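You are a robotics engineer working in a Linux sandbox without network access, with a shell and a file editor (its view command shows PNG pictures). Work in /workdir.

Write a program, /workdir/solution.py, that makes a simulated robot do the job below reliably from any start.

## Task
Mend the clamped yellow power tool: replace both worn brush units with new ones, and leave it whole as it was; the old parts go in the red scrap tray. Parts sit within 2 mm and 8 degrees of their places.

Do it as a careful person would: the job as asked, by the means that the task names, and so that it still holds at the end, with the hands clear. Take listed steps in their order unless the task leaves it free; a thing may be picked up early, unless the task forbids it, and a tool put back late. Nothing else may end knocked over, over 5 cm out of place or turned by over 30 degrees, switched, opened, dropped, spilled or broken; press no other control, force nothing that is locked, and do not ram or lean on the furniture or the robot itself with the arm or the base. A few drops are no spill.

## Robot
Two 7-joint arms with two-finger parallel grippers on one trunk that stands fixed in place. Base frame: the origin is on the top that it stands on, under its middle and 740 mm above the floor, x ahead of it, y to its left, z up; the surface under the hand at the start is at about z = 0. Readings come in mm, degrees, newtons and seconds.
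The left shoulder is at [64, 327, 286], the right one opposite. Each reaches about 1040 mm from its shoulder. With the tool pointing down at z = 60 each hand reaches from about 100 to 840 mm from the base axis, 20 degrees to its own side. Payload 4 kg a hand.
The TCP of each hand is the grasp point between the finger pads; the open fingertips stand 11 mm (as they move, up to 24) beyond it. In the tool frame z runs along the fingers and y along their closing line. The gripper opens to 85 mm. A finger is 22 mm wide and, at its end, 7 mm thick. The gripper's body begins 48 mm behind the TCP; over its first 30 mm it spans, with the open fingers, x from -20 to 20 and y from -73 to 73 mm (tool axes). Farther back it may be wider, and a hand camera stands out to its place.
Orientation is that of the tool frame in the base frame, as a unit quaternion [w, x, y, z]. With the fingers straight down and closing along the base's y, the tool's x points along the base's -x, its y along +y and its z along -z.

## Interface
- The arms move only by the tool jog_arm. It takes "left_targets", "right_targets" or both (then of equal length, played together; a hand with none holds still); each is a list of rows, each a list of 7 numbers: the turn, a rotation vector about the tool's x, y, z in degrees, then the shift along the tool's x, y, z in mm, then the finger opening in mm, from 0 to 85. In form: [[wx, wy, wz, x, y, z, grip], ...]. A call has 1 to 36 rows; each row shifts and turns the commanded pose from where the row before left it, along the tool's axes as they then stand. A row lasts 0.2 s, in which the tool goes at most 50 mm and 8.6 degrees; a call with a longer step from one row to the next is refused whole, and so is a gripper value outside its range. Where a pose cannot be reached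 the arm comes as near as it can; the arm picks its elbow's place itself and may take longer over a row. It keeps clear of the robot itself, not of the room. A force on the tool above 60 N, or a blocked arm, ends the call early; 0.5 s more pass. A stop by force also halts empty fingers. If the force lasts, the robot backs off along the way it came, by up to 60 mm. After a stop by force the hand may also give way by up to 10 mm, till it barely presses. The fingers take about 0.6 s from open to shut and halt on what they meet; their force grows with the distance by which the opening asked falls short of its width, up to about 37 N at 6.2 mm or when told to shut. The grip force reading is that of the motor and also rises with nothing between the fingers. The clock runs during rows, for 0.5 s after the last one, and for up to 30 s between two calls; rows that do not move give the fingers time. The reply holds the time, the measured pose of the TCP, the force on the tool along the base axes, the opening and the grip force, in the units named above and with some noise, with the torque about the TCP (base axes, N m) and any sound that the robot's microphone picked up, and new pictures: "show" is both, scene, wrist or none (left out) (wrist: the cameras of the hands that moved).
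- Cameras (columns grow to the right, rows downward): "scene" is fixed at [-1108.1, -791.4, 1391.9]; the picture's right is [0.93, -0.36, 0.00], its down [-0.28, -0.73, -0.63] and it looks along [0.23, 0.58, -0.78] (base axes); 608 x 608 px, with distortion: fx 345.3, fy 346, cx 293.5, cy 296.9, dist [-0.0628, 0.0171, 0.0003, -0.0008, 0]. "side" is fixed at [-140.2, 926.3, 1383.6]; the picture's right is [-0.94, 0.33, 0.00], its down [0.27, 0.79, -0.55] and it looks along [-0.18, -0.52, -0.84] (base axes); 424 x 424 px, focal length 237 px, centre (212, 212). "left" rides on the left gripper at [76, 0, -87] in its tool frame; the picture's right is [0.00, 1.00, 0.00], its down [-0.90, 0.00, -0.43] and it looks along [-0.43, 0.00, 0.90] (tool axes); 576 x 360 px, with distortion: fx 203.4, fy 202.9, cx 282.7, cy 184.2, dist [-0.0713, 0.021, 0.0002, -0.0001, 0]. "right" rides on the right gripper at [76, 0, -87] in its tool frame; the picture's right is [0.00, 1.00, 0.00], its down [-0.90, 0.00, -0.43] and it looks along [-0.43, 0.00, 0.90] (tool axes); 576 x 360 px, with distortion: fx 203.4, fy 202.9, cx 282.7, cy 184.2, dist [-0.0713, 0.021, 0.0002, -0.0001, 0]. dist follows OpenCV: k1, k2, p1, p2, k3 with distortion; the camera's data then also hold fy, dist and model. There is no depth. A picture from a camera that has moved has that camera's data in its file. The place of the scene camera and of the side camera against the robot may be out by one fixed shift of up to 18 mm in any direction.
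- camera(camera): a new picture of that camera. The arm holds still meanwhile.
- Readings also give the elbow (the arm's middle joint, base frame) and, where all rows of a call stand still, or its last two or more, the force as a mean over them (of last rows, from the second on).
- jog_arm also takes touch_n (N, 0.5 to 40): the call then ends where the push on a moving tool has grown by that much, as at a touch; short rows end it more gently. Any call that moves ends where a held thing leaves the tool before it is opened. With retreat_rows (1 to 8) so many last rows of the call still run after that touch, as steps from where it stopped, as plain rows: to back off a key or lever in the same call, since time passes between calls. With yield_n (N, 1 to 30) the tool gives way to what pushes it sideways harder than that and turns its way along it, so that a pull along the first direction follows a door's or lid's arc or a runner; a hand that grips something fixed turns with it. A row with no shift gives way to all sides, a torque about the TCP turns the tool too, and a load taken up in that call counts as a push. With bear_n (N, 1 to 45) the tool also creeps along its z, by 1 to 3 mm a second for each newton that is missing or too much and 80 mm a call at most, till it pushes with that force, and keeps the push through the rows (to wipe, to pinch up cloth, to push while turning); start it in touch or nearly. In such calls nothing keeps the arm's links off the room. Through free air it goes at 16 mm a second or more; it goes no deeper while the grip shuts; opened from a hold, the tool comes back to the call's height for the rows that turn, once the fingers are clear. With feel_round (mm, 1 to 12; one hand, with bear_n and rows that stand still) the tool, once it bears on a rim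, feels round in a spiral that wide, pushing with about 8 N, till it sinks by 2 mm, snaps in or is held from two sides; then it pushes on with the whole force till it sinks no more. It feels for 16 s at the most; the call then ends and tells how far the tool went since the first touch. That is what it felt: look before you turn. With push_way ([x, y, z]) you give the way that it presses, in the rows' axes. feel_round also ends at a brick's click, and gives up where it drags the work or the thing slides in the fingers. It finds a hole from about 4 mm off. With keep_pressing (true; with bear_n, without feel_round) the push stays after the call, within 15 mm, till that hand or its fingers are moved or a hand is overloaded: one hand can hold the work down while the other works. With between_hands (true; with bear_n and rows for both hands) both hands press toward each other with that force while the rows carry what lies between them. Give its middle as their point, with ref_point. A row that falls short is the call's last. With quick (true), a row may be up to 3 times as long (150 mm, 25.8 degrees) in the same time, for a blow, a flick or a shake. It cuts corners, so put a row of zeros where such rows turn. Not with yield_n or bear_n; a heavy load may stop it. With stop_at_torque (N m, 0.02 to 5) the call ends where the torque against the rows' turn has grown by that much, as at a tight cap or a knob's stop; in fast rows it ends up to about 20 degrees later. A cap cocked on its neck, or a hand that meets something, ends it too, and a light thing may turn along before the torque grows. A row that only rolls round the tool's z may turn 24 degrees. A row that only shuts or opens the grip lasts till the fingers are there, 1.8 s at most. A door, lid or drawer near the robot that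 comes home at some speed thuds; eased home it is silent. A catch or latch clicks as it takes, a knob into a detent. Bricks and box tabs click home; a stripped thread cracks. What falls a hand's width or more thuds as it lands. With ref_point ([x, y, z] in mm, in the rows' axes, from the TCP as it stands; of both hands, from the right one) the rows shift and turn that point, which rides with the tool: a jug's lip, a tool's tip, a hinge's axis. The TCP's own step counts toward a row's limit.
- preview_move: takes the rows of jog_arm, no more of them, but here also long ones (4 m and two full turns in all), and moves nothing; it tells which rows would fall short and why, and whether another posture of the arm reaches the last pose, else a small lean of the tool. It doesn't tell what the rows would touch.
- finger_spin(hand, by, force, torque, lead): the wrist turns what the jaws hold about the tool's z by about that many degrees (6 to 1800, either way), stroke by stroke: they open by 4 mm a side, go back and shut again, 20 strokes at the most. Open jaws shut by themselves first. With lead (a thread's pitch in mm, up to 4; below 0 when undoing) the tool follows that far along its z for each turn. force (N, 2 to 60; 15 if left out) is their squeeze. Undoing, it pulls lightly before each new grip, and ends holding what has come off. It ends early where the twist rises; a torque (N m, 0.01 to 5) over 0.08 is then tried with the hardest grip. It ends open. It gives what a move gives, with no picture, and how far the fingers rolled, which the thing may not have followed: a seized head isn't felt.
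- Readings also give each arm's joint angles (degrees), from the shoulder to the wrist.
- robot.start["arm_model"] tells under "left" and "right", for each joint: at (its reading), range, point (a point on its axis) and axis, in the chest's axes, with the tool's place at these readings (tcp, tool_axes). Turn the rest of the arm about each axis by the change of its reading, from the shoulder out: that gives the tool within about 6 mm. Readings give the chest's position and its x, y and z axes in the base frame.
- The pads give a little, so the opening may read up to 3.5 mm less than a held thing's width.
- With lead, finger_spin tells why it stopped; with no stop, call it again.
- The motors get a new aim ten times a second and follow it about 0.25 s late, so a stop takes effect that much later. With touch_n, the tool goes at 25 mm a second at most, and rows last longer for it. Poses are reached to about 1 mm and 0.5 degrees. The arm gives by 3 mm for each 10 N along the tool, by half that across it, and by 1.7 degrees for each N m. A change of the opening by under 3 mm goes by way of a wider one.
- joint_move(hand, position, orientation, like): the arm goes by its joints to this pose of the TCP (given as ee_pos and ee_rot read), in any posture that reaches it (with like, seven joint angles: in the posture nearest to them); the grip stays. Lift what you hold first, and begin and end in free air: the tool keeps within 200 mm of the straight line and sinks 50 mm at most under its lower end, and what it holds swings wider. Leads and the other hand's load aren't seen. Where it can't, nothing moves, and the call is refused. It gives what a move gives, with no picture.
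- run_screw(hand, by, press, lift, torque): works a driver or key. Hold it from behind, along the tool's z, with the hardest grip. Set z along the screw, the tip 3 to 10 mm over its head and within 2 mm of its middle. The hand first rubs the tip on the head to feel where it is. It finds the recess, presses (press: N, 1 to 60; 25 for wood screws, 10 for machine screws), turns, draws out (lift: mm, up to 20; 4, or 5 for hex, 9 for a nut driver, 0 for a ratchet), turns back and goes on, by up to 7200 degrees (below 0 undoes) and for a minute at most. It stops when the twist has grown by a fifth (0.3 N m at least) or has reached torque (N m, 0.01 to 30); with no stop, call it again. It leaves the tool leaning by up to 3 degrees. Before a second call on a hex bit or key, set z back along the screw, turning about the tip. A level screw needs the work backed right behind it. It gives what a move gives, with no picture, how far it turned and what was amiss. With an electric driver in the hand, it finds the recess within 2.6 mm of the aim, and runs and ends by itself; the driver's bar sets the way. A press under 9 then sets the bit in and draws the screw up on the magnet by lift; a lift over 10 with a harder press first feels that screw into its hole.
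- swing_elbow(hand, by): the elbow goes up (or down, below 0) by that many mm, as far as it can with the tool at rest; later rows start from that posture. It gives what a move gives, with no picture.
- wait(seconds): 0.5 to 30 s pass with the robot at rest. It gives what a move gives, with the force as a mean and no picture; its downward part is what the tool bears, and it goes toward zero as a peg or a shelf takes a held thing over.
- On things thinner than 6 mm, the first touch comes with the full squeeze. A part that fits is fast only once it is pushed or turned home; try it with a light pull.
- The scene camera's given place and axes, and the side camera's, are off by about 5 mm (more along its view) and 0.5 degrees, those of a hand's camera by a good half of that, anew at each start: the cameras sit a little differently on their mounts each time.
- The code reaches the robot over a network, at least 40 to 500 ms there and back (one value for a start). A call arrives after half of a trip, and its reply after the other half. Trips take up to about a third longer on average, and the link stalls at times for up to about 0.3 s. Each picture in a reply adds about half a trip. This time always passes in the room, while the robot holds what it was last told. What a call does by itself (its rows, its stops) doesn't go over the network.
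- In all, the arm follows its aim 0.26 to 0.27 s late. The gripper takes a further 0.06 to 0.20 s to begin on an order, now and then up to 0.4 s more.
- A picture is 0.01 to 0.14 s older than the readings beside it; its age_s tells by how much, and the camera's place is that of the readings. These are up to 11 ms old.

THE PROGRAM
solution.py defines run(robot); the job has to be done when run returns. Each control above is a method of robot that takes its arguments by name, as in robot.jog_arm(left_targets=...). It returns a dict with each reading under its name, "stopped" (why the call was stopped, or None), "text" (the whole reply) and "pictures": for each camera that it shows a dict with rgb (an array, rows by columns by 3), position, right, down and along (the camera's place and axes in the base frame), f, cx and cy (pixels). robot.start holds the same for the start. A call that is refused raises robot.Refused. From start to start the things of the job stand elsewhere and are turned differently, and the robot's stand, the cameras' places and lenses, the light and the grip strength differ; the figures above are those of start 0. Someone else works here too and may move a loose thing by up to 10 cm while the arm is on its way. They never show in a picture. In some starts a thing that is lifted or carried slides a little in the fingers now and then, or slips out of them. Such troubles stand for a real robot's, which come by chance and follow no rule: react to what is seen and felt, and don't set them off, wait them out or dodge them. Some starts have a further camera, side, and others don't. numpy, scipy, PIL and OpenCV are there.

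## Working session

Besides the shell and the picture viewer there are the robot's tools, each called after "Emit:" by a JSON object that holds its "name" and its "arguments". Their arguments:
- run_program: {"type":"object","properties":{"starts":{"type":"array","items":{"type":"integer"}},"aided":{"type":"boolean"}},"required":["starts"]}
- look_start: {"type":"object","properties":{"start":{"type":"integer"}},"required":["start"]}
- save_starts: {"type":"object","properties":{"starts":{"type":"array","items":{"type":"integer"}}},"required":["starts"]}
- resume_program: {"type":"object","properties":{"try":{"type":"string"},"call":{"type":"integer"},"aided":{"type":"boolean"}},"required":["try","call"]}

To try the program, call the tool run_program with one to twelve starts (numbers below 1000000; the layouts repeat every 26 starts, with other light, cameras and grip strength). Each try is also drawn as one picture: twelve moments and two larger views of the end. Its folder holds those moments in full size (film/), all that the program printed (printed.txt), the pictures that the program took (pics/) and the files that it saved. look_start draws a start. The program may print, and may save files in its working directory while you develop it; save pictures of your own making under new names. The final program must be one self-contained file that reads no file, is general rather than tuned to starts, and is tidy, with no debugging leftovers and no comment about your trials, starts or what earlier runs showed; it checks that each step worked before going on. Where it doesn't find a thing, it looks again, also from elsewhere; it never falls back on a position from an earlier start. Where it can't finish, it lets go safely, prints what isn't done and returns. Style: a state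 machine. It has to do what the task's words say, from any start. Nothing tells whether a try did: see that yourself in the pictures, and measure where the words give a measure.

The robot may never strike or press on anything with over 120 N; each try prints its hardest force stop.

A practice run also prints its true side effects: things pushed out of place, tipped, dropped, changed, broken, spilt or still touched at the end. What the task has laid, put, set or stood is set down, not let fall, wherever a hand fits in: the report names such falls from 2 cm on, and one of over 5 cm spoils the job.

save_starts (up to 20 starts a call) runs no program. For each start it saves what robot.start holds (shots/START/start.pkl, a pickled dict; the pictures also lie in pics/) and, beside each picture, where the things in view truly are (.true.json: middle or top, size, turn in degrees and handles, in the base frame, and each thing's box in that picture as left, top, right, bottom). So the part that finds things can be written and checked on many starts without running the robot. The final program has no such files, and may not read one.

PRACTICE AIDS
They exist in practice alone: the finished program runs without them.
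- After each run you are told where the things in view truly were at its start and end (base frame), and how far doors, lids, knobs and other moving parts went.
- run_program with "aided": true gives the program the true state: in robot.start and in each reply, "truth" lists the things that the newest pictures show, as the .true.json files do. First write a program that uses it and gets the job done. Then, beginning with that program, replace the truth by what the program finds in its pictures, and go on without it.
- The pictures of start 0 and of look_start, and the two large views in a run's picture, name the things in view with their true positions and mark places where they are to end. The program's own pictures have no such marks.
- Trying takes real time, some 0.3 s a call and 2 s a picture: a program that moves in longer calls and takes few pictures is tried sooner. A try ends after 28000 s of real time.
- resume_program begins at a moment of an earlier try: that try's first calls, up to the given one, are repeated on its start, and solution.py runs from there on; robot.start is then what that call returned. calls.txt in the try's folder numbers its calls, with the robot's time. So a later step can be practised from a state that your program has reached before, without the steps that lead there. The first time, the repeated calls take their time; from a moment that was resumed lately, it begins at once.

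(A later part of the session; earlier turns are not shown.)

```bash
cd /workdir; mkdir -p dev; cat > dev/lib.py <<'EOF'
import numpy as np, time, pickle
from scipy.spatial.transform import Rotation as Rot
import cv2

def quat_R(q):
    return Rot.from_quat([q[1], q[2], q[3], q[0]]).as_matrix()
def R_quat(R):
    x, y, z, w = Rot.from_matrix(R).as_quat()
    return [float(w), float(x), float(y), float(z)]
def rz(a): return Rot.from_euler('z', a, degrees=True).as_matrix()
def ry(a): return Rot.from_euler('y', a, degrees=True).as_matrix()
def rx(a): return Rot.from_euler('x', a, degrees=True).as_matrix()
DOWN = np.diag([-1., 1., -1.])
CAM_P = np.array([76., 0, -87.])
CAM_R = np.array([[0, 1, 0], [-0.903, 0, -0.43], [-0.43, 0, 0.903]]).T

class Arm:
    def __init__(self, robot, hand):
        self.r = robot; self.h = hand
        self.take(robot.start)
        self.grip = min(85., max(0., self.opening))
    def take(self, rep):
        self.rep = rep
        self.p = np.array(rep[self.h + '_ee_pos'], float)
        self.R = quat_R(rep[self.h + '_ee_rot'])
        self.f = np.array(rep[self.h + '_force'], float)
        self.tq = np.array(rep[self.h + '_wrist_torque'], float)
        self.opening = rep[self.h + '_opening']
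        self.gf = rep[self.h + '_grasp_force']
        self.q = rep[self.h + '_joint angles']
        return rep
    def rows(self, p0, R0, p1, R1, grip, step=40., turn=8.):
        rv = Rot.from_matrix(R0.T @ R1).as_rotvec(degrees=True)
        n = int(max(1, np.ceil(np.linalg.norm(p1 - p0) / step), np.ceil(np.linalg.norm(rv) / turn)))
        out = []; R = R0
        for i in range(n):
            d = R.T @ (p1 - p0) / n
            out.append([*map(float, rv / n), *map(float, d), float(grip)])
            R = R @ Rot.from_rotvec(rv / n, degrees=True).as_matrix()
        return out
    def jog(self, rows, **kw):
        rep = None
        for i in range(0, len(rows), 36):
            rep = self.take(self.r.jog_arm(**{self.h + '_targets': rows[i:i + 36]}, **kw))
            if rep['stopped']: break
        return rep
    def go(self, p=None, R=None, grip=None, step=40., turn=8., **kw):
        p = self.p if p is None else np.array(p, float)
        R = self.R if R is None else R
        if grip is not None: self.grip = grip
        rep = self.jog(self.rows(self.p, self.R, p, R, self.grip, step, turn), **kw)
        e = np.degrees(np.linalg.norm(Rot.from_matrix(self.R.T @ R).as_rotvec()))
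        print('go', np.round(p, 1), 'err', np.round(self.p - p, 2), 'rot %.2f' % e, 'f', self.f, 'open', self.opening, self.gf, 'q', self.q, rep['stopped'])
        return rep
    def look(self, name=None):
        rep = self.take(self.r.camera(camera=self.h))
        return rep['pictures'][self.h]

def cam_pose(eye, target, right):
    """tool pose that puts the camera at eye, looking at target"""
    a = np.array(target, float) - eye; a /= np.linalg.norm(a)
    r = np.array(right, float); r -= a * (r @ a); r /= np.linalg.norm(r)
    C = np.stack([r, np.cross(a, r), a], 1)
    R = C @ CAM_R.T
    u, _, v = np.linalg.svd(R); R = u @ v
    return np.array(eye, float) - R @ CAM_P, R
EOF
cat > dev/e1.py <<'EOF'
def run(robot):
    a = Arm(robot, 'right')
    print(robot.start['text'])
    a.go([330, -35, 346], DOWN)
    a.go([230, -35, 330], DOWN)
    rep = robot.camera(camera='right'); print(rep['text']); print(rep['pictures']['right'].keys())
    a.go([150, -20, 250], DOWN)
    a.look()
    a.go([150, 30, 180], DOWN)
    a.look()
    a.go([150, -60, 180], DOWN)
    a.look()
    a.go([200, -60, 250], DOWN)
    a.go([200, 60, 250], DOWN)
    a.look()
    a.go([200, 160, 250], DOWN)
    a.look()
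    a.go([240, 220, 280], DOWN)
    a.look()
EOF
cat dev/lib.py dev/e1.py > solution.py
```

```text
(no output)
```

```bash
cd /workdir; python3 -c "
from PIL import Image
ims=[]
for s in [0,2,5,8,12,17]:
    im=Image.open(f'shots/{s}/pics/000_scene.png')
    import json
    t=json.load(open(f'shots/{s}/pics/000_scene.true.json'))
    b=[x for x in t['things'] if x['name']=='tail cover'][0].get('box')
    print(b)
    if not b: continue
    cx,cy=(b[0]+b[2])//2,(b[1]+b[3])//2
    ims.append(im.crop((cx-80,cy-100,cx+80,cy+80)).resize((480,540),Image.LANCZOS))
W=Image.new('RGB',(480*3,1080))
for i,im in enumerate(ims): W.paste(im,(480*(i%3),540*(i//3)))
W.save('pics/m1.png')
"
```

```text
[448, 272, 468, 288]
[468, 261, 489, 276]
[464, 307, 485, 324]
[450, 294, 469, 312]
[172, 267, 188, 281]
[460, 293, 480, 310]
```

View /workdir/pics/m1.png

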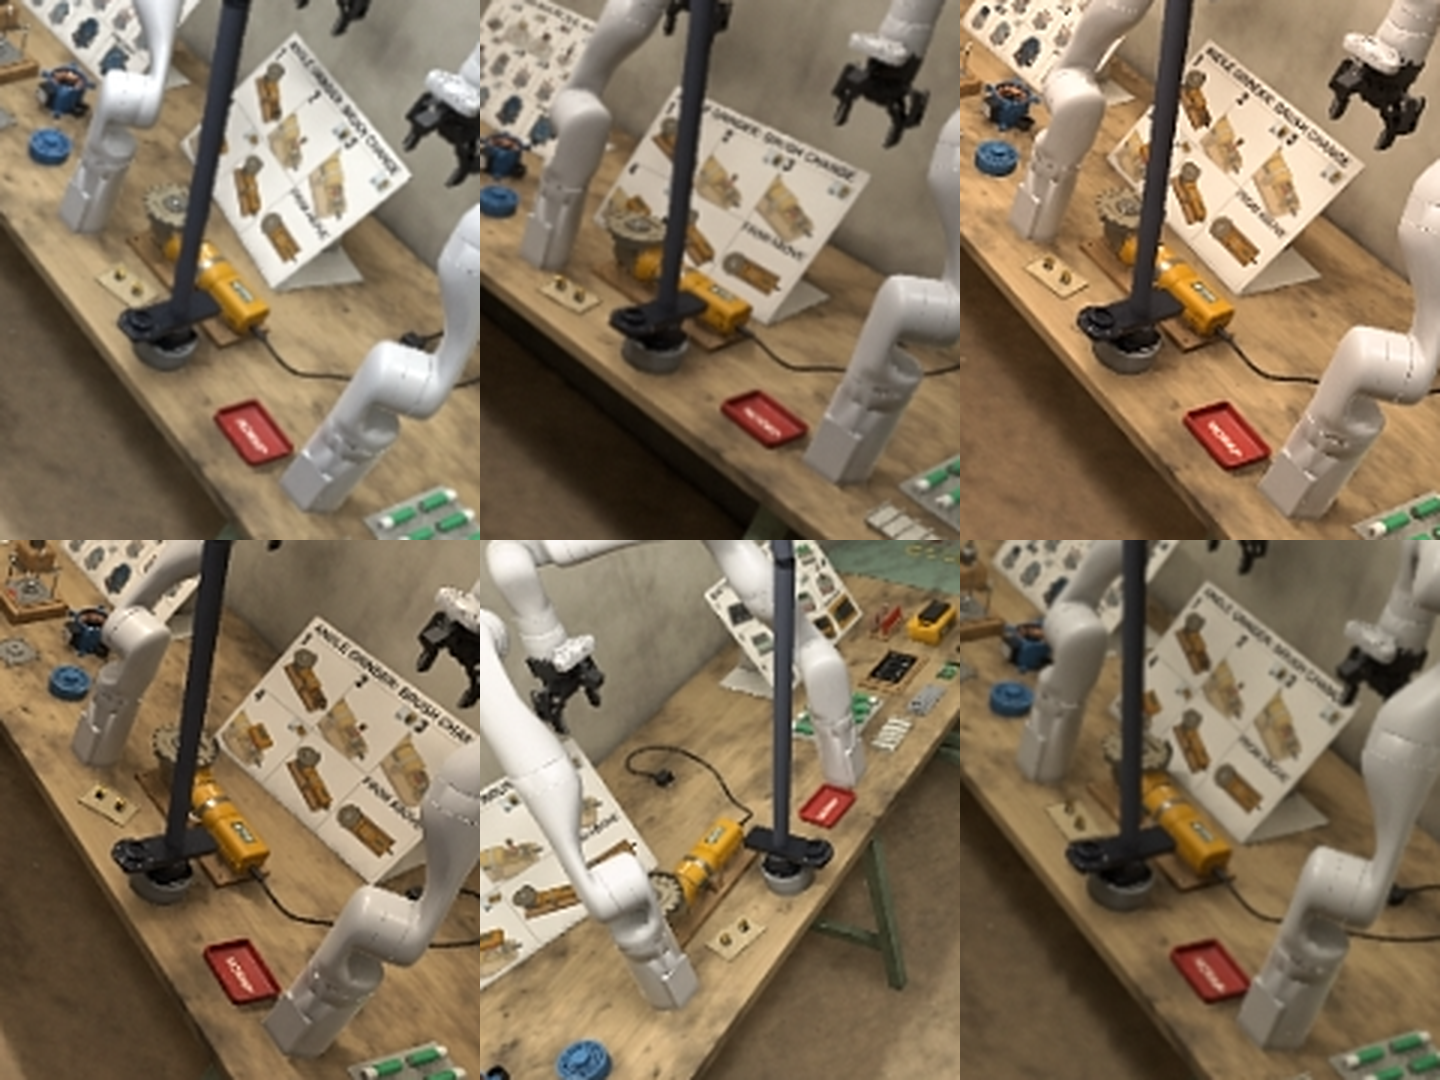

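Emit:
{"name": "run_program", "arguments": {"starts": [16], "aided": true}}

```text
start 16: the program crashed; ended at 4 s after 5 calls; force stops 0; side effects: none; picture: runs/004_start16/film.png
truly, at the start (base frame, mm): tail cover middle [151.0, 5.0, 68.0], turned -90.0 degrees; scrap tray top [31.0, -210.0, 4.0], turned -93.0 degrees; grinder leaflet middle [492.0, 189.0, 133.0], turned -92.0 degrees; loose mains plug middle [427.0, -160.0, 12.0], turned -90.0 degrees; black mains lead middle [377.0, -194.0, 8.0]
truly, at the end (base frame, mm): new brush unit middle [12.0, 144.0, 17.0], turned -101.0 degrees; new brush unit middle [20.0, 187.0, 17.0], turned -93.0 degrees; tail cover middle [151.0, 5.0, 68.0], turned -90.0 degrees; scrap tray top [31.0, -210.0, 4.0], turned -93.0 degrees; red scrap tray middle [31.0, -210.0, 11.0], turned -93.0 degrees; spares tray middle [17.0, 166.0, 4.0], turned -97.0 degrees; black mains lead middle [377.0, -194.0, 8.0]; loose mains plug middle [427.0, -160.0, 12.0], turned -90.0 degrees; grinder leaflet middle [492.0, 189.0, 133.0], turned -92.0 degrees
time: 0.0
left_ee_pos: [433.8, 452.8, 393.5]
left_ee_rot: [0.001, 0.0, 1.0, 0.001]
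left_force: [-0.2, -0.7, 0.4]
left_wrist_torque: [0.04, 0.0, 0.0]
left_opening: 85.2
left_grasp_force: 0.0
left_joint angles: [24.3, 14.2, 57.3, 80.0, -11.9, 92.1, -148.3]
left_elbow: [163.1, 293.3, 690.2]
right_ee_pos: [375.7, 21.2, 293.2]
right_ee_rot: [0.0, 0.0, 1.0, 0.0]
right_force: [-0.4, 0.4, -0.3]
right_wrist_torque: [0.03, -0.03, -0.03]
right_opening: 85.0
right_grasp_force: 0.1
right_joint angles: [48.0, 23.1, 0.2, 79.7, -0.1, 77.1, 132.2]
right_elbow: [174.1, -210.5, 673.5]
chest position: [0.0, -0.0, 285.7]
chest axes: [[1.0, -0.0002, 0.0], [0.0002, 1.0, 0.0], [0.0, 0.0, 1.0]]
go [330. -35. 346.] err [-0.4  2.   0.4] rot 0.26 f [ 0.8  0.3 -0.6] open 85.0 0.1 q [47.0, 12.1, -0.7, 85.4, 0.1, 82.3, 132.3] None
go [230. -35. 330.] err [-2.8 -3.3 -0.1] rot 0.23 f [-1.1  1.3  0.1] open 85.0 0.2 q [53.9, 4.0, -6.7, 98.1, 0.7, 77.7, 119.3] None
taken
dict_keys(['position', 'right', 'down', 'along', 'f', 'cx', 'cy', 'fy', 'dist', 'model', 'age_s', 'rgb'])
go [150. -20. 250.] err [-0.6  0.5  1.8] rot 0.28 f [ 0.2  0.1 -0.3] open 85.0 0.1 q [61.5, 6.5, -13.6, 110.6, 1.7, 63.2, 104.2] None
Traceback (most recent call last):
  File "solution.py", line 74, in run
    a.look()
    ~~~~~~^^
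  File "solution.py", line 56, in look
    rep = self.take(self.r.camera(camera=self.h))
  File "solution.py", line 24, in take
    self.p = np.array(rep[self.h + '_ee_pos'], float)
                      ~~~^^^^^^^^^^^^^^^^^^^^
KeyError: 'right_ee_pos'
```

Emit:
{"name": "run_program", "arguments": {"starts": [16], "aided": true}}

```text
start 16: the program ran to its end; ended at 22 s after 27 calls; force stops 0; side effects: none; picture: runs/005_start16/film.png
truly, at the start (base frame, mm): tail cover middle [151.0, 5.0, 68.0], turned -90.0 degrees; scrap tray top [31.0, -210.0, 4.0], turned -93.0 degrees; grinder leaflet middle [492.0, 189.0, 133.0], turned -92.0 degrees; loose mains plug middle [427.0, -160.0, 12.0], turned -90.0 degrees; black mains lead middle [377.0, -194.0, 8.0]
truly, at the end (base frame, mm): tail cover middle [151.0, 5.0, 68.0], turned -90.0 degrees; scrap tray top [31.0, -210.0, 4.0], turned -93.0 degrees; grinder leaflet middle [492.0, 189.0, 133.0], turned -92.0 degrees; fan cowl middle [96.0, 525.0, 21.0], turned -90.0 degrees
 97.6, 0.6, 78.0, 119.6] None
still [229.6 -37.6 331.1] f [ 0.6 -0.1 -0.2] tq [0.   0.02 0.  ] open 85.0 0.1
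still [229.6 -37.6 331.1] f [ 0.3  0.  -0.3] tq [-0.01  0.01  0.  ] open 85.0 0.0
time: 4.5
left_ee_pos: [433.8, 452.7, 393.4]
left_ee_rot: [0.001, 0.0, 1.0, 0.001]
left_force: [-0.8, 0.7, -0.7]
left_wrist_torque: [-0.01, 0.01, 0.02]
left_opening: 85.2
left_grasp_force: 0.0
left_joint angles: [24.3, 14.3, 57.2, 79.9, -12.0, 92.1, -148.3]
left_elbow: [163.1, 293.3, 690.2]
right_ee_pos: [229.2, -37.6, 331.2]
right_ee_rot: [0.001, 0.0, 1.0, 0.0]
right_force: [-0.1, 0.3, 0.4]
right_wrist_torque: [0.04, 0.01, -0.02]
right_opening: 85.0
right_grasp_force: 0.1
right_joint angles: [53.7, 4.3, -6.6, 97.6, 0.6, 78.0, 119.6]
right_elbow: [82.0, -309.8, 702.2]
right joints allow a turn about the tool's z of: [290.0, -50.0]
chest position: [0.0, -0.0, 285.7]
chest axes: [[1.0, 0.0, 0.0], [0.0, 1.0, 0.0], [0.0, 0.0, 1.0]]
go [150. -20. 250.] err [ 1.1 -0.7 -0.3] rot 0.16 f [-0.3 -0.1  0.4] open 85.0 0.1 q [61.4, 6.5, -13.4, 111.2, 1.8, 62.6, 104.4] None
still [151.6 -20.7 250.1] f [-0.3  0.7  0.1] tq [-0.01  0.01  0.  ] open 85.0 0.0
go [150.  30. 180.] err [-0.9 -1.2 -0.1] rot 0.23 f [ 0.  -0.3  0.4] open 85.0 0.1 q [67.0, 18.1, -11.4, 111.2, 4.6, 51.3, 99.4] None
still [149.1  28.9 179.8] f [-0.4  0.5 -0.4] tq [0.   0.   0.02] open 85.0 0.1
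go [150. -60. 180.] err [ 0.4  1.6 -0.8] rot 0.36 f [0.4 0.9 0. ] open 85.0 0.0 q [60.4, 8.0, -12.2, 125.1, 2.2, 46.8, 106.0] None
still [150.4 -58.5 178.7] f [ 0.9 -0.5  0.2] tq [-0.01 -0.01  0.04] open 85.0 0.0
go [200. -60. 250.] err [-0.3 -1.6  0. ] rot 0.20 f [ 0.2  0.2 -0.2] open 85.0 0.0 q [53.6, 3.6, -9.1, 114.2, 0.5, 62.1, 117.0] None
go [200.  60. 250.] err [-2.6  3.2 -0.2] rot 0.00 f [0.  0.5 0.3] open 85.0 0.1 q [63.2, 18.4, -9.9, 95.7, 3.4, 66.3, 106.1] None
go [200. 160. 250.] err [ 0.3 -0.2  1.1] rot 0.11 f [-0.2  0.5 -0.7] open 85.0 0.0 q [67.5, 30.4, -10.7, 76.7, 5.6, 73.5, 101.6] None
[409.8577658   90.         224.27506064]
go [409.9  90.  224.3] err [2.74 1.3  0.52] rot 0.16 f [-1.   0.3 -0.2] open 85.0 0.1 q [68.7, 27.9, 5.4, 94.2, 33.9, 48.9, 95.1] None
[409.8577658  190.         224.27506064]
go [409.9 190.  224.3] err [0.34 0.2  1.12] rot 0.16 f [-0.6  0.1 -0.1] open 85.0 0.1 q [71.3, 38.9, 2.9, 73.8, 31.6, 59.6, 96.3] None
[409.8577658  290.         224.27506064]
go [409.9 290.  224.3] err [-0.56  0.9  -0.18] rot 0.40 f [ 0.   0.3 -0.1] open 85.0 0.0 q [73.4, 53.6, 1.3, 44.9, 29.9, 73.8, 100.9] None
```

```bash
cd /workdir; cat runs/005_start16/printed.txt | head -8; ls runs/005_start16/pics; cat > dev/mont.py <<'EOF'
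import sys
from PIL import Image, ImageDraw
def mont(files,out,cols=2,scale=1.4,crop=None,rot=False):
    ims=[]
    for f in files:
        im=Image.open(f).convert('RGB')
        if crop: im=im.crop(crop)
        if rot: im=im.rotate(180)
        im=im.resize((int(im.width*scale),int(im.height*scale)),Image.LANCZOS)
        ImageDraw.Draw(im).text((4,4),f.split('/')[-3][:14]+' '+f.split('/')[-1],fill=(0,255,255))
        ims.append(im)
    w=max(i.width for i in ims);h=max(i.height for i in ims)
    W=Image.new('RGB',(w*cols,h*((len(ims)+cols-1)//cols)))
    for i,im in enumerate(ims): W.paste(im,(w*(i%cols),h*(i//cols)))
    W.save(out)
if __name__=='__main__':
    import argparse
    p=argparse.ArgumentParser(); p.add_argument('out'); p.add_argument('files',nargs='+')
    p.add_argument('-c',type=int,default=2); p.add_argument('-s',type=float,default=1.4); p.add_argument('--crop'); p.add_argument('-r',action='store_true')
    a=p.parse_args()
    mont(a.files,a.out,a.c,a.s,tuple(map(int,a.crop.split(','))) if a.crop else None,a.r)
EOF
F=($(ls runs/005_start16/pics/*_right.png)); python3 dev/mont.py pics/m1.png ${F[@]:1:6} -r;  python3 dev/mont.py pics/m2.png ${F[@]:7:3} -r -c 1 -s 2
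```

```text
go [330. -35. 346.] err [-0.8  1.9 -0.1] rot 0.26 f [ 0.7  0.4 -0.5] open 85.0 0.1 q [47.0, 12.1, -0.7, 85.5, 0.1, 82.2, 132.2] None
still [329.7 -32.6 345.6] f [-1.   1.2 -0.1] tq [-0.04 -0.02 -0.01] open 85.0 0.1
still [329.6 -32.7 345.6] f [-0.1  0.4 -0.7] tq [ 0.01  0.   -0.01] open 85.0 0.0
go [230. -35. 330.] err [-0.8 -2.6  1.2] rot 0.11 f [-0.1  0.3  0.4] open 85.0 0.1 q [53.7, 4.3, -6.6, 97.6, 0.6, 78.0, 119.6] None
still [229.6 -37.6 331.1] f [ 0.6 -0.1 -0.2] tq [0.   0.02 0.  ] open 85.0 0.1
still [229.6 -37.6 331.1] f [ 0.3  0.  -0.3] tq [-0.01  0.01  0.  ] open 85.0 0.0
time: 4.5
left_ee_pos: [433.8, 452.7, 393.4]
000_left.json
000_left.png
000_right.json
000_right.png
000_scene.json
000_scene.png
000_side.json
000_side.png
008_right.json
008_right.png
011_right.json
011_right.png
015_right.json
015_right.png
018_right.json
018_right.png
022_right.json
022_right.png
024_right.json
024_right.png
026_right.json
026_right.png
028_right.json
028_right.png
031_right.json
031_right.png
```

View /workdir/pics/m1.png

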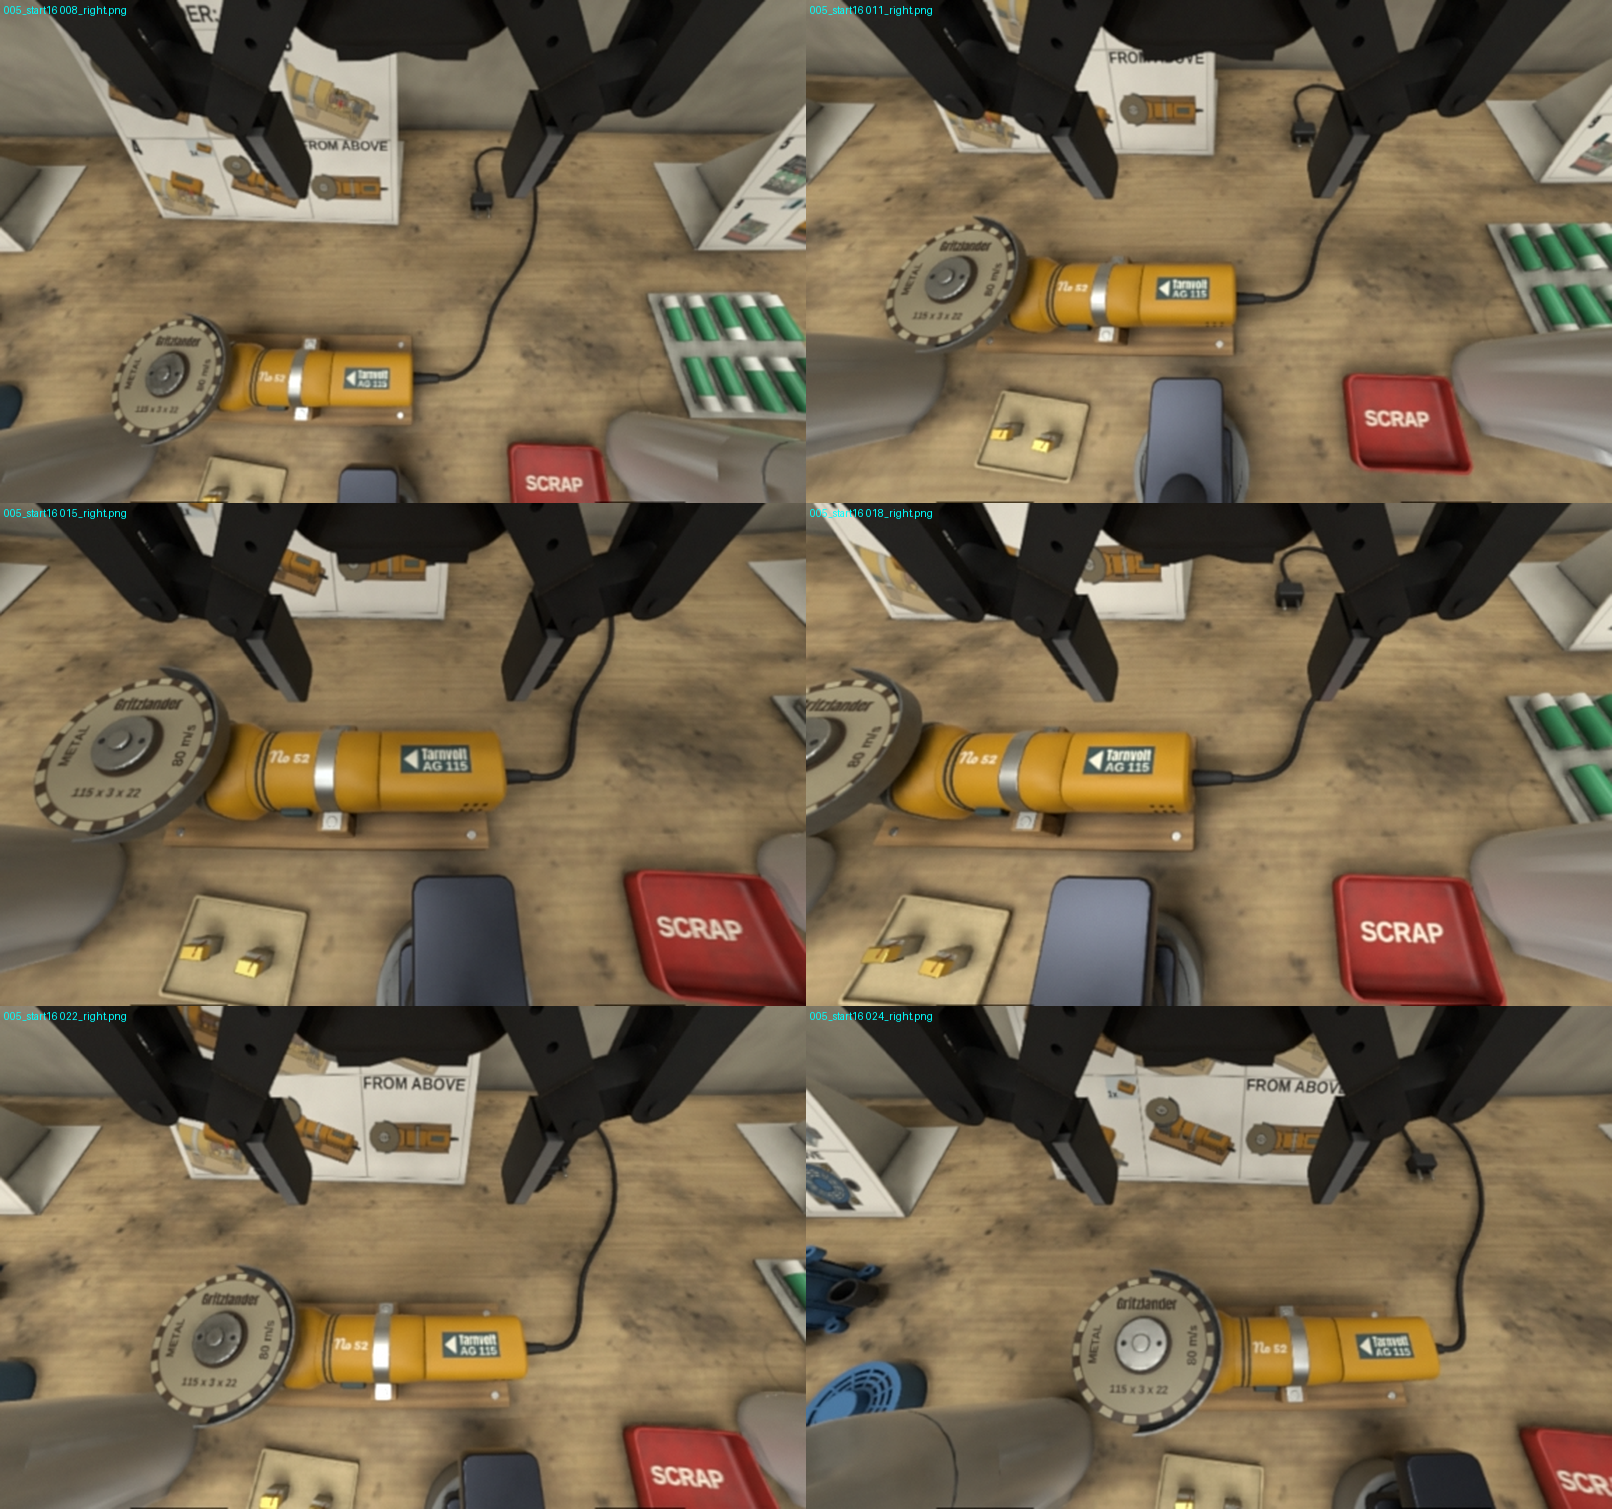

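View /workdir/pics/m2.png

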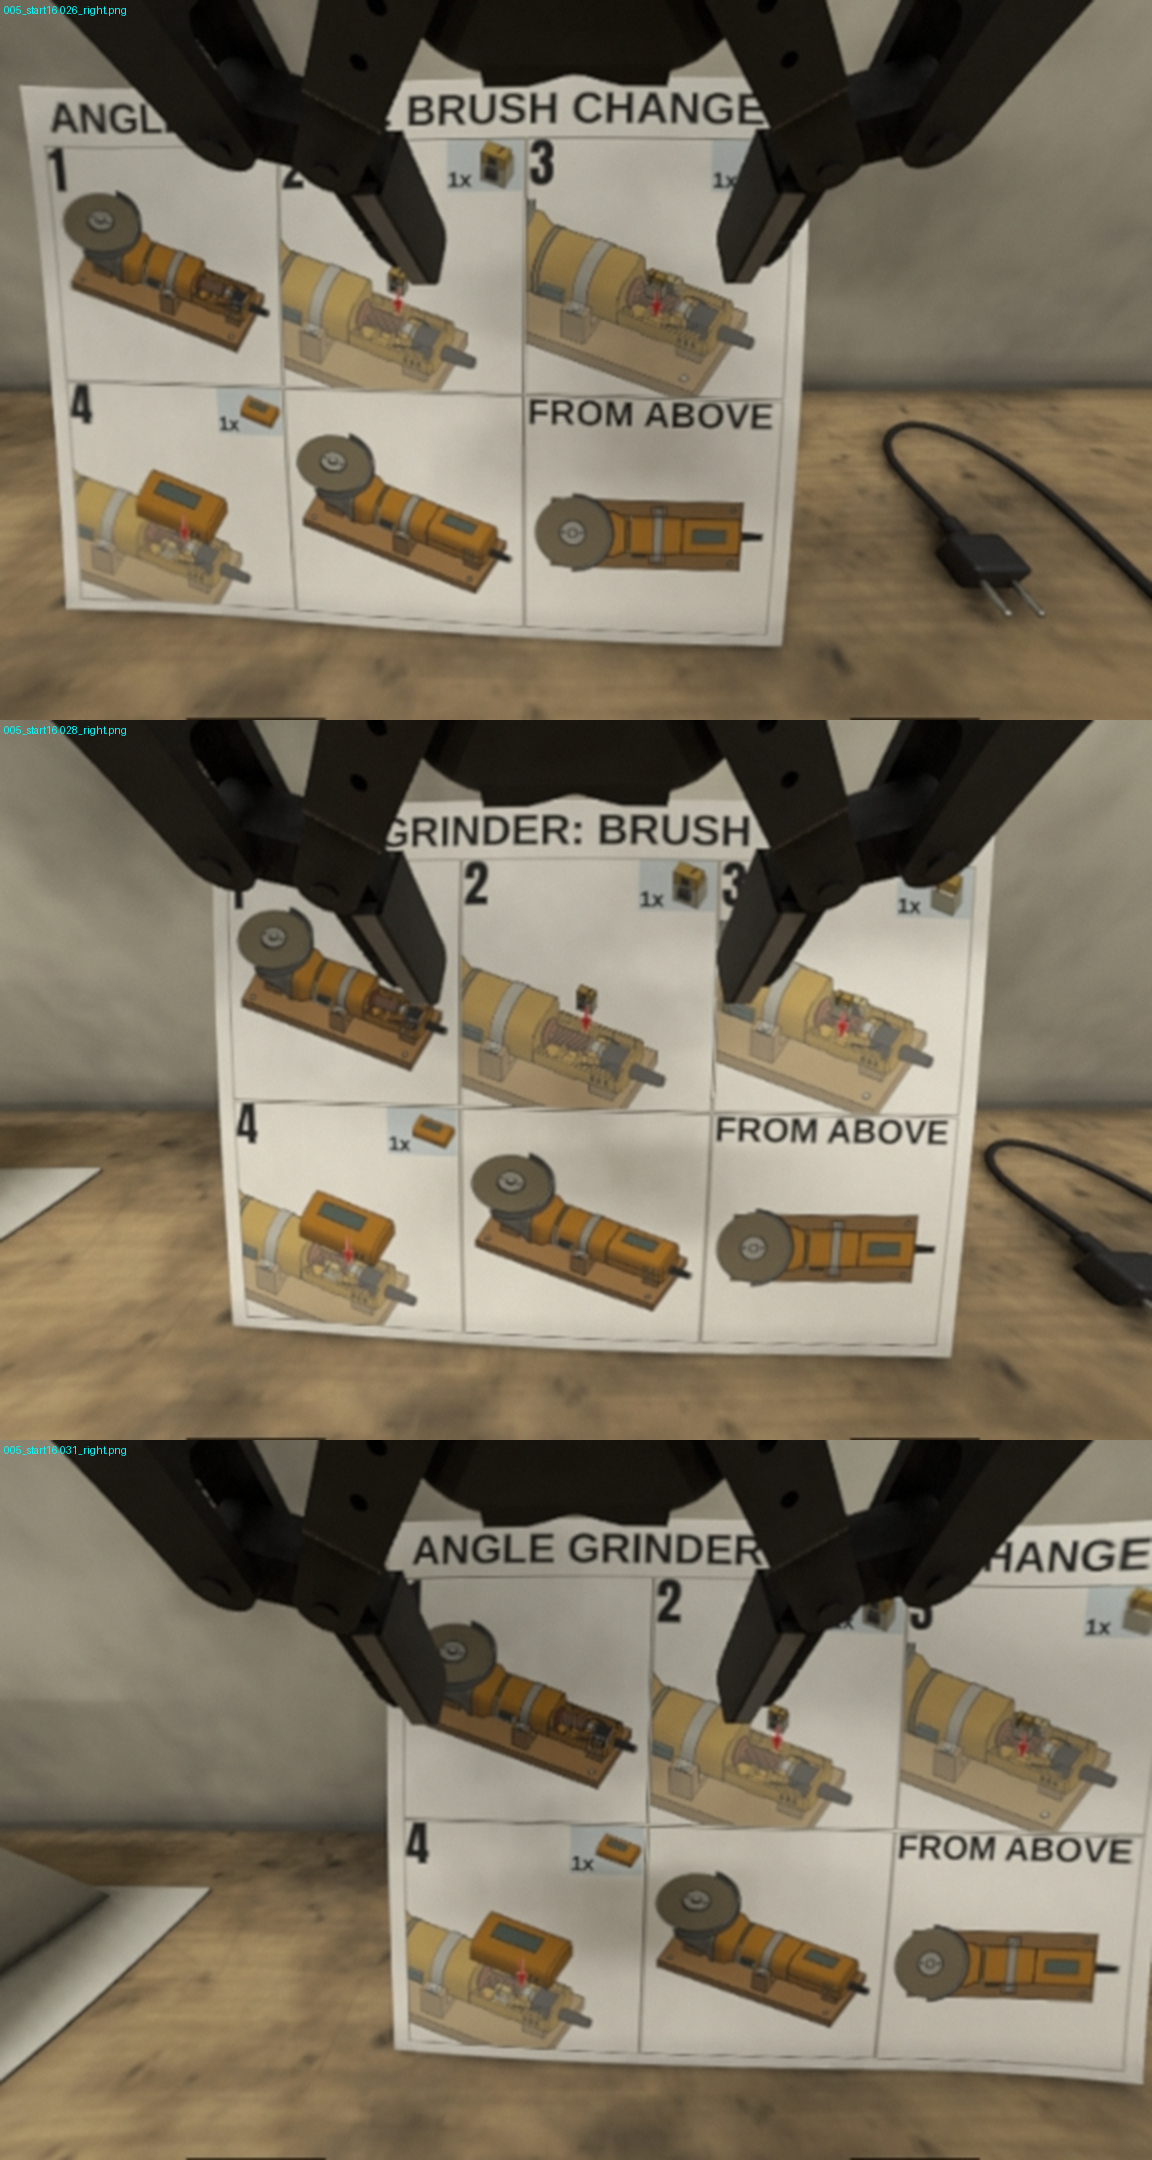

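```bash
cd /workdir; cat >> dev/lib.py <<'EOF'

def tool(yaw): return rz(yaw) @ DOWN
def truth(rep, pat=('brush', 'cover', 'tray', 'grinder')):
    for t in rep.get('truth', []):
        if any(p in t['name'] for p in pat) and 'leaflet' not in t['name']: print('   T', t)
EOF
cat > dev/e2.py <<'EOF'
def run(robot):
    a = Arm(robot, 'right')
    a.go([230, -10, 300], DOWN)
    a.go([151, 5, 200], tool(-90))
    for i in range(3): a.go([151, 5, 200], tool(-90))
    truth(robot.camera(camera='right'))
    for d in [0.5]*6+[-0.5]*6:
        a.jog([[0,0,0,d,0,0,85]]); print(d, a.p)
    for d in [0.5]*6+[-0.5]*6:
        a.jog([[0,0,0,0,d,0,85]]); print(d, a.p)
    a.go([151, 5, 120], tool(-90))
    a.go([151, 5, 120], tool(-90))
    truth(robot.camera(camera='right'))
    a.go([151, 5, 78], tool(-90), touch_n=8)
    a.go([151, 5, 78], tool(-90))
    a.go(grip=50); a.still()
    truth(robot.camera(camera='right'))
    for k in range(8):
        rep = a.jog([[0,0,0,0,0,-2,50],[0,0,0,0,0,0,50],[0,0,0,0,0,0,50]]); print(a.p, a.f, a.tq, a.opening, rep['stopped'], [l for l in rep['text'].split('\n') if 'sound' in l or 'hear' in l])
    a.go([151, 5, 140], tool(-90))
    truth(robot.camera(camera='right'))
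    a.go([200, -100, 140], tool(-90))
    truth(robot.camera(camera='right'))
EOF
cat dev/lib.py dev/e2.py > solution.py
```

```text
(no output)
```

Emit:
{"name": "run_program", "arguments": {"starts": [16], "aided": true}}

```text
start 16: the program ran to its end; ended at 48 s after 50 calls; force stops 0; side effects: tail cover is still touched; picture: runs/006_start16/film.png
truly, at the start (base frame, mm): tail cover middle [151.0, 5.0, 68.0], turned -90.0 degrees; scrap tray top [31.0, -210.0, 4.0], turned -93.0 degrees; grinder leaflet middle [492.0, 189.0, 133.0], turned -92.0 degrees; loose mains plug middle [427.0, -160.0, 12.0], turned -90.0 degrees; black mains lead middle [377.0, -194.0, 8.0]
truly, at the end (base frame, mm): tail cover middle [203.0, -101.0, 129.0], turned -90.0 degrees; worn brush unit middle [168.0, 17.0, 59.0], turned -90.0 degrees; worn brush unit middle [134.0, 17.0, 59.0], turned 90.0 degrees; scrap tray top [31.0, -210.0, 4.0], turned -93.0 degrees; black mains lead middle [377.0, -194.0, 8.0]; red scrap tray middle [31.0, -210.0, 11.0], turned -93.0 degrees; loose mains plug middle [427.0, -160.0, 12.0], turned -90.0 degrees; battery cell middle [224.0, -428.0, 14.0], turned 0.0 degrees; spares tray middle [17.0, 166.0, 4.0], turned -97.0 degrees; battery cell middle [138.0, -428.0, 14.0], turned 180.0 degrees; battery cell middle [224.0, -467.0, 14.0], turned 0.0 degrees; battery cell middle [138.0, -467.0, 14.0], turned 180.0 degrees; grinder leaflet middle [492.0, 189.0, 133.0], turned -92.0 degrees; battery cell middle [224.0, -506.0, 14.0], turned 180.0 degrees; cell rack middle [181.0, -505.0, 4.0], turned -90.0 degrees; battery cell middle [138.0, -506.0, 14.0], turned 0.0 degrees
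 -1.  -0.9] [-0.01 -0.07  0.07] 58.1 None ['heard: pop']
[149.1   5.5  82.7] [-0.3  0.3 -0.7] [0.01 0.02 0.01] 58.1 None []
[148.6   4.6  84.7] [-0.1 -0.6 -0.1] [ 0.   -0.01  0.03] 58.1 None []
[148.7   4.7  86.4] [-0.5 -0.1 -1.1] [0.   0.   0.02] 58.1 None []
[148.8   4.5  88.3] [ 0.6  0.3 -0.6] [0.01 0.   0.01] 58.1 None []
[148.7   4.5  90.2] [-0.2 -0.6  0.3] [-0.02 -0.01 -0.03] 58.1 None []
[148.7   4.4  93.5] [-0.2  0.5 -0.3] [-0.01  0.04  0.  ] 58.1 None []
go [151.   5. 140.] err [-0.7 -0.9 -1.9] rot 0.32 f [-0.1 -0.4 -0.2] open 58.1 23.3 q [75.7, 19.3, 1.3, 119.2, -0.5, 41.8, 15.8] None
   T {'name': 'new brush unit', 'centre': [12.0, 144.0, 17.0], 'size': [16.0, 15.0, 25.0], 'yaw': -101.0, 'tilt': 0, 'foot_top_z': [4.0, 29.0]}
   T {'name': 'tail cover', 'centre': [150.0, 3.0, 128.0], 'size': [89.0, 58.0, 24.0], 'yaw': -90.0, 'tilt': 0, 'foot_top_z': [116.0, 140.0]}
   T {'name': 'worn brush unit', 'centre': [168.0, 17.0, 59.0], 'size': [16.0, 15.0, 25.0], 'yaw': -90.0, 'tilt': 0, 'foot_top_z': [46.0, 71.0]}
   T {'name': 'worn brush unit', 'centre': [134.0, 17.0, 59.0], 'size': [16.0, 15.0, 25.0], 'yaw': 90.0, 'tilt': 0, 'foot_top_z': [46.0, 71.0]}
   T {'name': 'scrap tray', 'top': [31.0, -210.0, 4.0], 'size': [104.0, 79.0], 'yaw': -93.0}
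   T {'name': 'spares tray', 'centre': [17.0, 166.0, 4.0], 'size': [100.0, 70.0, 8.0], 'yaw': -97.0, 'tilt': 0, 'foot_top_z': [0.0, 8.0]}
   T {'name': 'red scrap tray', 'centre': [31.0, -210.0, 11.0], 'size': [110.0, 85.0, 22.0], 'yaw': -93.0, 'tilt': 0, 'foot_top_z': [0.0, 22.0]}
go [ 200. -100.  140.] err [ 3.  -0.4 -1.1] rot 0.37 f [ 0.8  0.5 -0.1] open 58.1 23.1 q [60.7, 10.8, 3.2, 132.1, -0.7, 36.8, 33.0] None
   T {'name': 'tail cover', 'centre': [203.0, -101.0, 129.0], 'size': [89.0, 58.0, 24.0], 'yaw': -90.0, 'tilt': 0, 'foot_top_z': [116.0, 142.0]}
   T {'name': 'worn brush unit', 'centre': [168.0, 17.0, 59.0], 'size': [16.0, 15.0, 25.0], 'yaw': -90.0, 'tilt': 0, 'foot_top_z': [46.0, 71.0]}
   T {'name': 'worn brush unit', 'centre': [134.0, 17.0, 59.0], 'size': [16.0, 15.0, 25.0], 'yaw': 90.0, 'tilt': 0, 'foot_top_z': [46.0, 71.0]}
   T {'name': 'scrap tray', 'top': [31.0, -210.0, 4.0], 'size': [104.0, 79.0], 'yaw': -93.0}
   T {'name': 'red scrap tray', 'centre': [31.0, -210.0, 11.0], 'size': [110.0, 85.0, 22.0], 'yaw': -93.0, 'tilt': 0, 'foot_top_z': [0.0, 22.0]}
   T {'name': 'spares tray', 'centre': [17.0, 166.0, 4.0], 'size': [100.0, 70.0, 8.0], 'yaw': -97.0, 'tilt': 0, 'foot_top_z': [0.0, 8.0]}
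```

```bash
cd /workdir; grep -v '   T' runs/006_start16/printed.txt; F=($(ls runs/006_start16/pics/*_right.png)); python3 dev/mont.py pics/m1.png ${F[@]:1:6} -r
```

```text
go [230. -10. 300.] err [-0.8  3.1 -0.8] rot 0.00 f [-0.5  0.4 -0.5] open 85.0 0.1 q [57.0, 9.0, -6.0, 98.2, 1.0, 72.8, 116.7] None
go [151.   5. 200.] err [ 0.9 -3.3  1. ] rot 0.11 f [0.6 0.1 1. ] open 85.0 0.1 q [76.1, 12.4, 2.2, 114.0, -0.5, 53.6, 16.3] None
go [151.   5. 200.] err [-0.1 -1.2  0. ] rot 0.11 f [ 0.5  0.8 -0.2] open 85.0 0.0 q [76.3, 12.7, 2.1, 113.8, -0.5, 53.5, 16.0] None
go [151.   5. 200.] err [-0.4  0.6  0.1] rot 0.11 f [0.3 0.5 0.1] open 85.0 0.0 q [76.4, 12.9, 2.0, 113.5, -0.5, 53.6, 15.9] None
go [151.   5. 200.] err [ 0.2 -0.1  0. ] rot 0.50 f [-0.1  0.1  0.3] open 85.0 0.1 q [76.2, 13.2, 2.1, 113.1, -0.7, 54.2, 16.3] None
0.5 [151.2   5.1 199.9]
0.5 [151.3   7.  199.9]
0.5 [151.3   7.  199.8]
0.5 [151.3   7.  199.8]
0.5 [151.4   7.8 200.1]
0.5 [151.2   9.4 200.1]
-0.5 [150.6   8.1 199.7]
-0.5 [150.3   7.6 198.7]
-0.5 [150.3   7.6 198.8]
-0.5 [150.7   6.1 198.8]
-0.5 [151.3   6.7 200. ]
-0.5 [151.4   6.6 199.7]
0.5 [152.4   6.  199.4]
0.5 [152.3   6.  198.5]
0.5 [153.1   5.7 198.5]
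0.5 [154.    5.  198.2]
0.5 [154.5   5.8 198.4]
0.5 [154.4   5.8 198.3]
-0.5 [154.4   5.8 198.4]
-0.5 [154.1   7.2 198.2]
-0.5 [153.6   6.4 198.4]
-0.5 [153.7   6.4 198.4]
-0.5 [152.1   6.1 199.3]
-0.5 [150.9   5.9 199.2]
go [151.   5. 120.] err [ 4.9 -1.   2.3] rot 0.20 f [-0.5 -0.1  0.5] open 85.0 0.1 q [74.7, 21.1, 1.1, 120.5, -0.5, 38.3, 16.8] None
go [151.   5. 120.] err [-1.1 -0.2 -0.6] rot 0.28 f [ 0.1 -0.3  0.2] open 85.0 0.0 q [75.6, 21.3, 1.0, 121.0, -0.4, 37.5, 15.7] None
go [151.   5.  78.] err [-1.2  2.1 -0.1] rot 0.42 f [ 0.8 -0.2 -0.2] open 85.0 0.1 q [76.3, 27.1, 1.8, 123.1, -1.5, 29.6, 16.2] None
go [151.   5.  78.] err [-0.7  1.2 -0.2] rot 0.30 f [-0.6  0.6  0.3] open 85.0 0.2 q [75.8, 27.3, 1.5, 122.8, -1.5, 30.3, 16.9] None
go [150.3   6.2  77.8] err [ 0.8 -1.1  0.4] rot 0.20 f [ 2.4 -1.7 -0.9] open 58.1 23.3 q [75.9, 27.1, 1.6, 123.0, -1.4, 30.1, 16.7] None
still [151.1   5.1  78.2] f [ 2.1 -0.5  0.8] tq [-0.15 -0.21  0.01] open 58.1 22.6
[151.1   5.1  78.2] [ 5.3  0.1 -2.7] [-0.11 -0.22  0.03] 58.1 None []
[150.8   5.6  80.7] [ 2.9 -1.  -0.9] [-0.01 -0.07  0.07] 58.1 None ['heard: pop']
[149.1   5.5  82.7] [-0.3  0.3 -0.7] [0.01 0.02 0.01] 58.1 None []
[148.6   4.6  84.7] [-0.1 -0.6 -0.1] [ 0.   -0.01  0.03] 58.1 None []
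[148.7   4.7  86.4] [-0.5 -0.1 -1.1] [0.   0.   0.02] 58.1 None []
[148.8   4.5  88.3] [ 0.6  0.3 -0.6] [0.01 0.   0.01] 58.1 None []
[148.7   4.5  90.2] [-0.2 -0.6  0.3] [-0.02 -0.01 -0.03] 58.1 None []
[148.7   4.4  93.5] [-0.2  0.5 -0.3] [-0.01  0.04  0.  ] 58.1 None []
go [151.   5. 140.] err [-0.7 -0.9 -1.9] rot 0.32 f [-0.1 -0.4 -0.2] open 58.1 23.3 q [75.7, 19.3, 1.3, 119.2, -0.5, 41.8, 15.8] None
go [ 200. -100.  140.] err [ 3.  -0.4 -1.1] rot 0.37 f [ 0.8  0.5 -0.1] open 58.1 23.1 q [60.7, 10.8, 3.2, 132.1, -0.7, 36.8, 33.0] None
```

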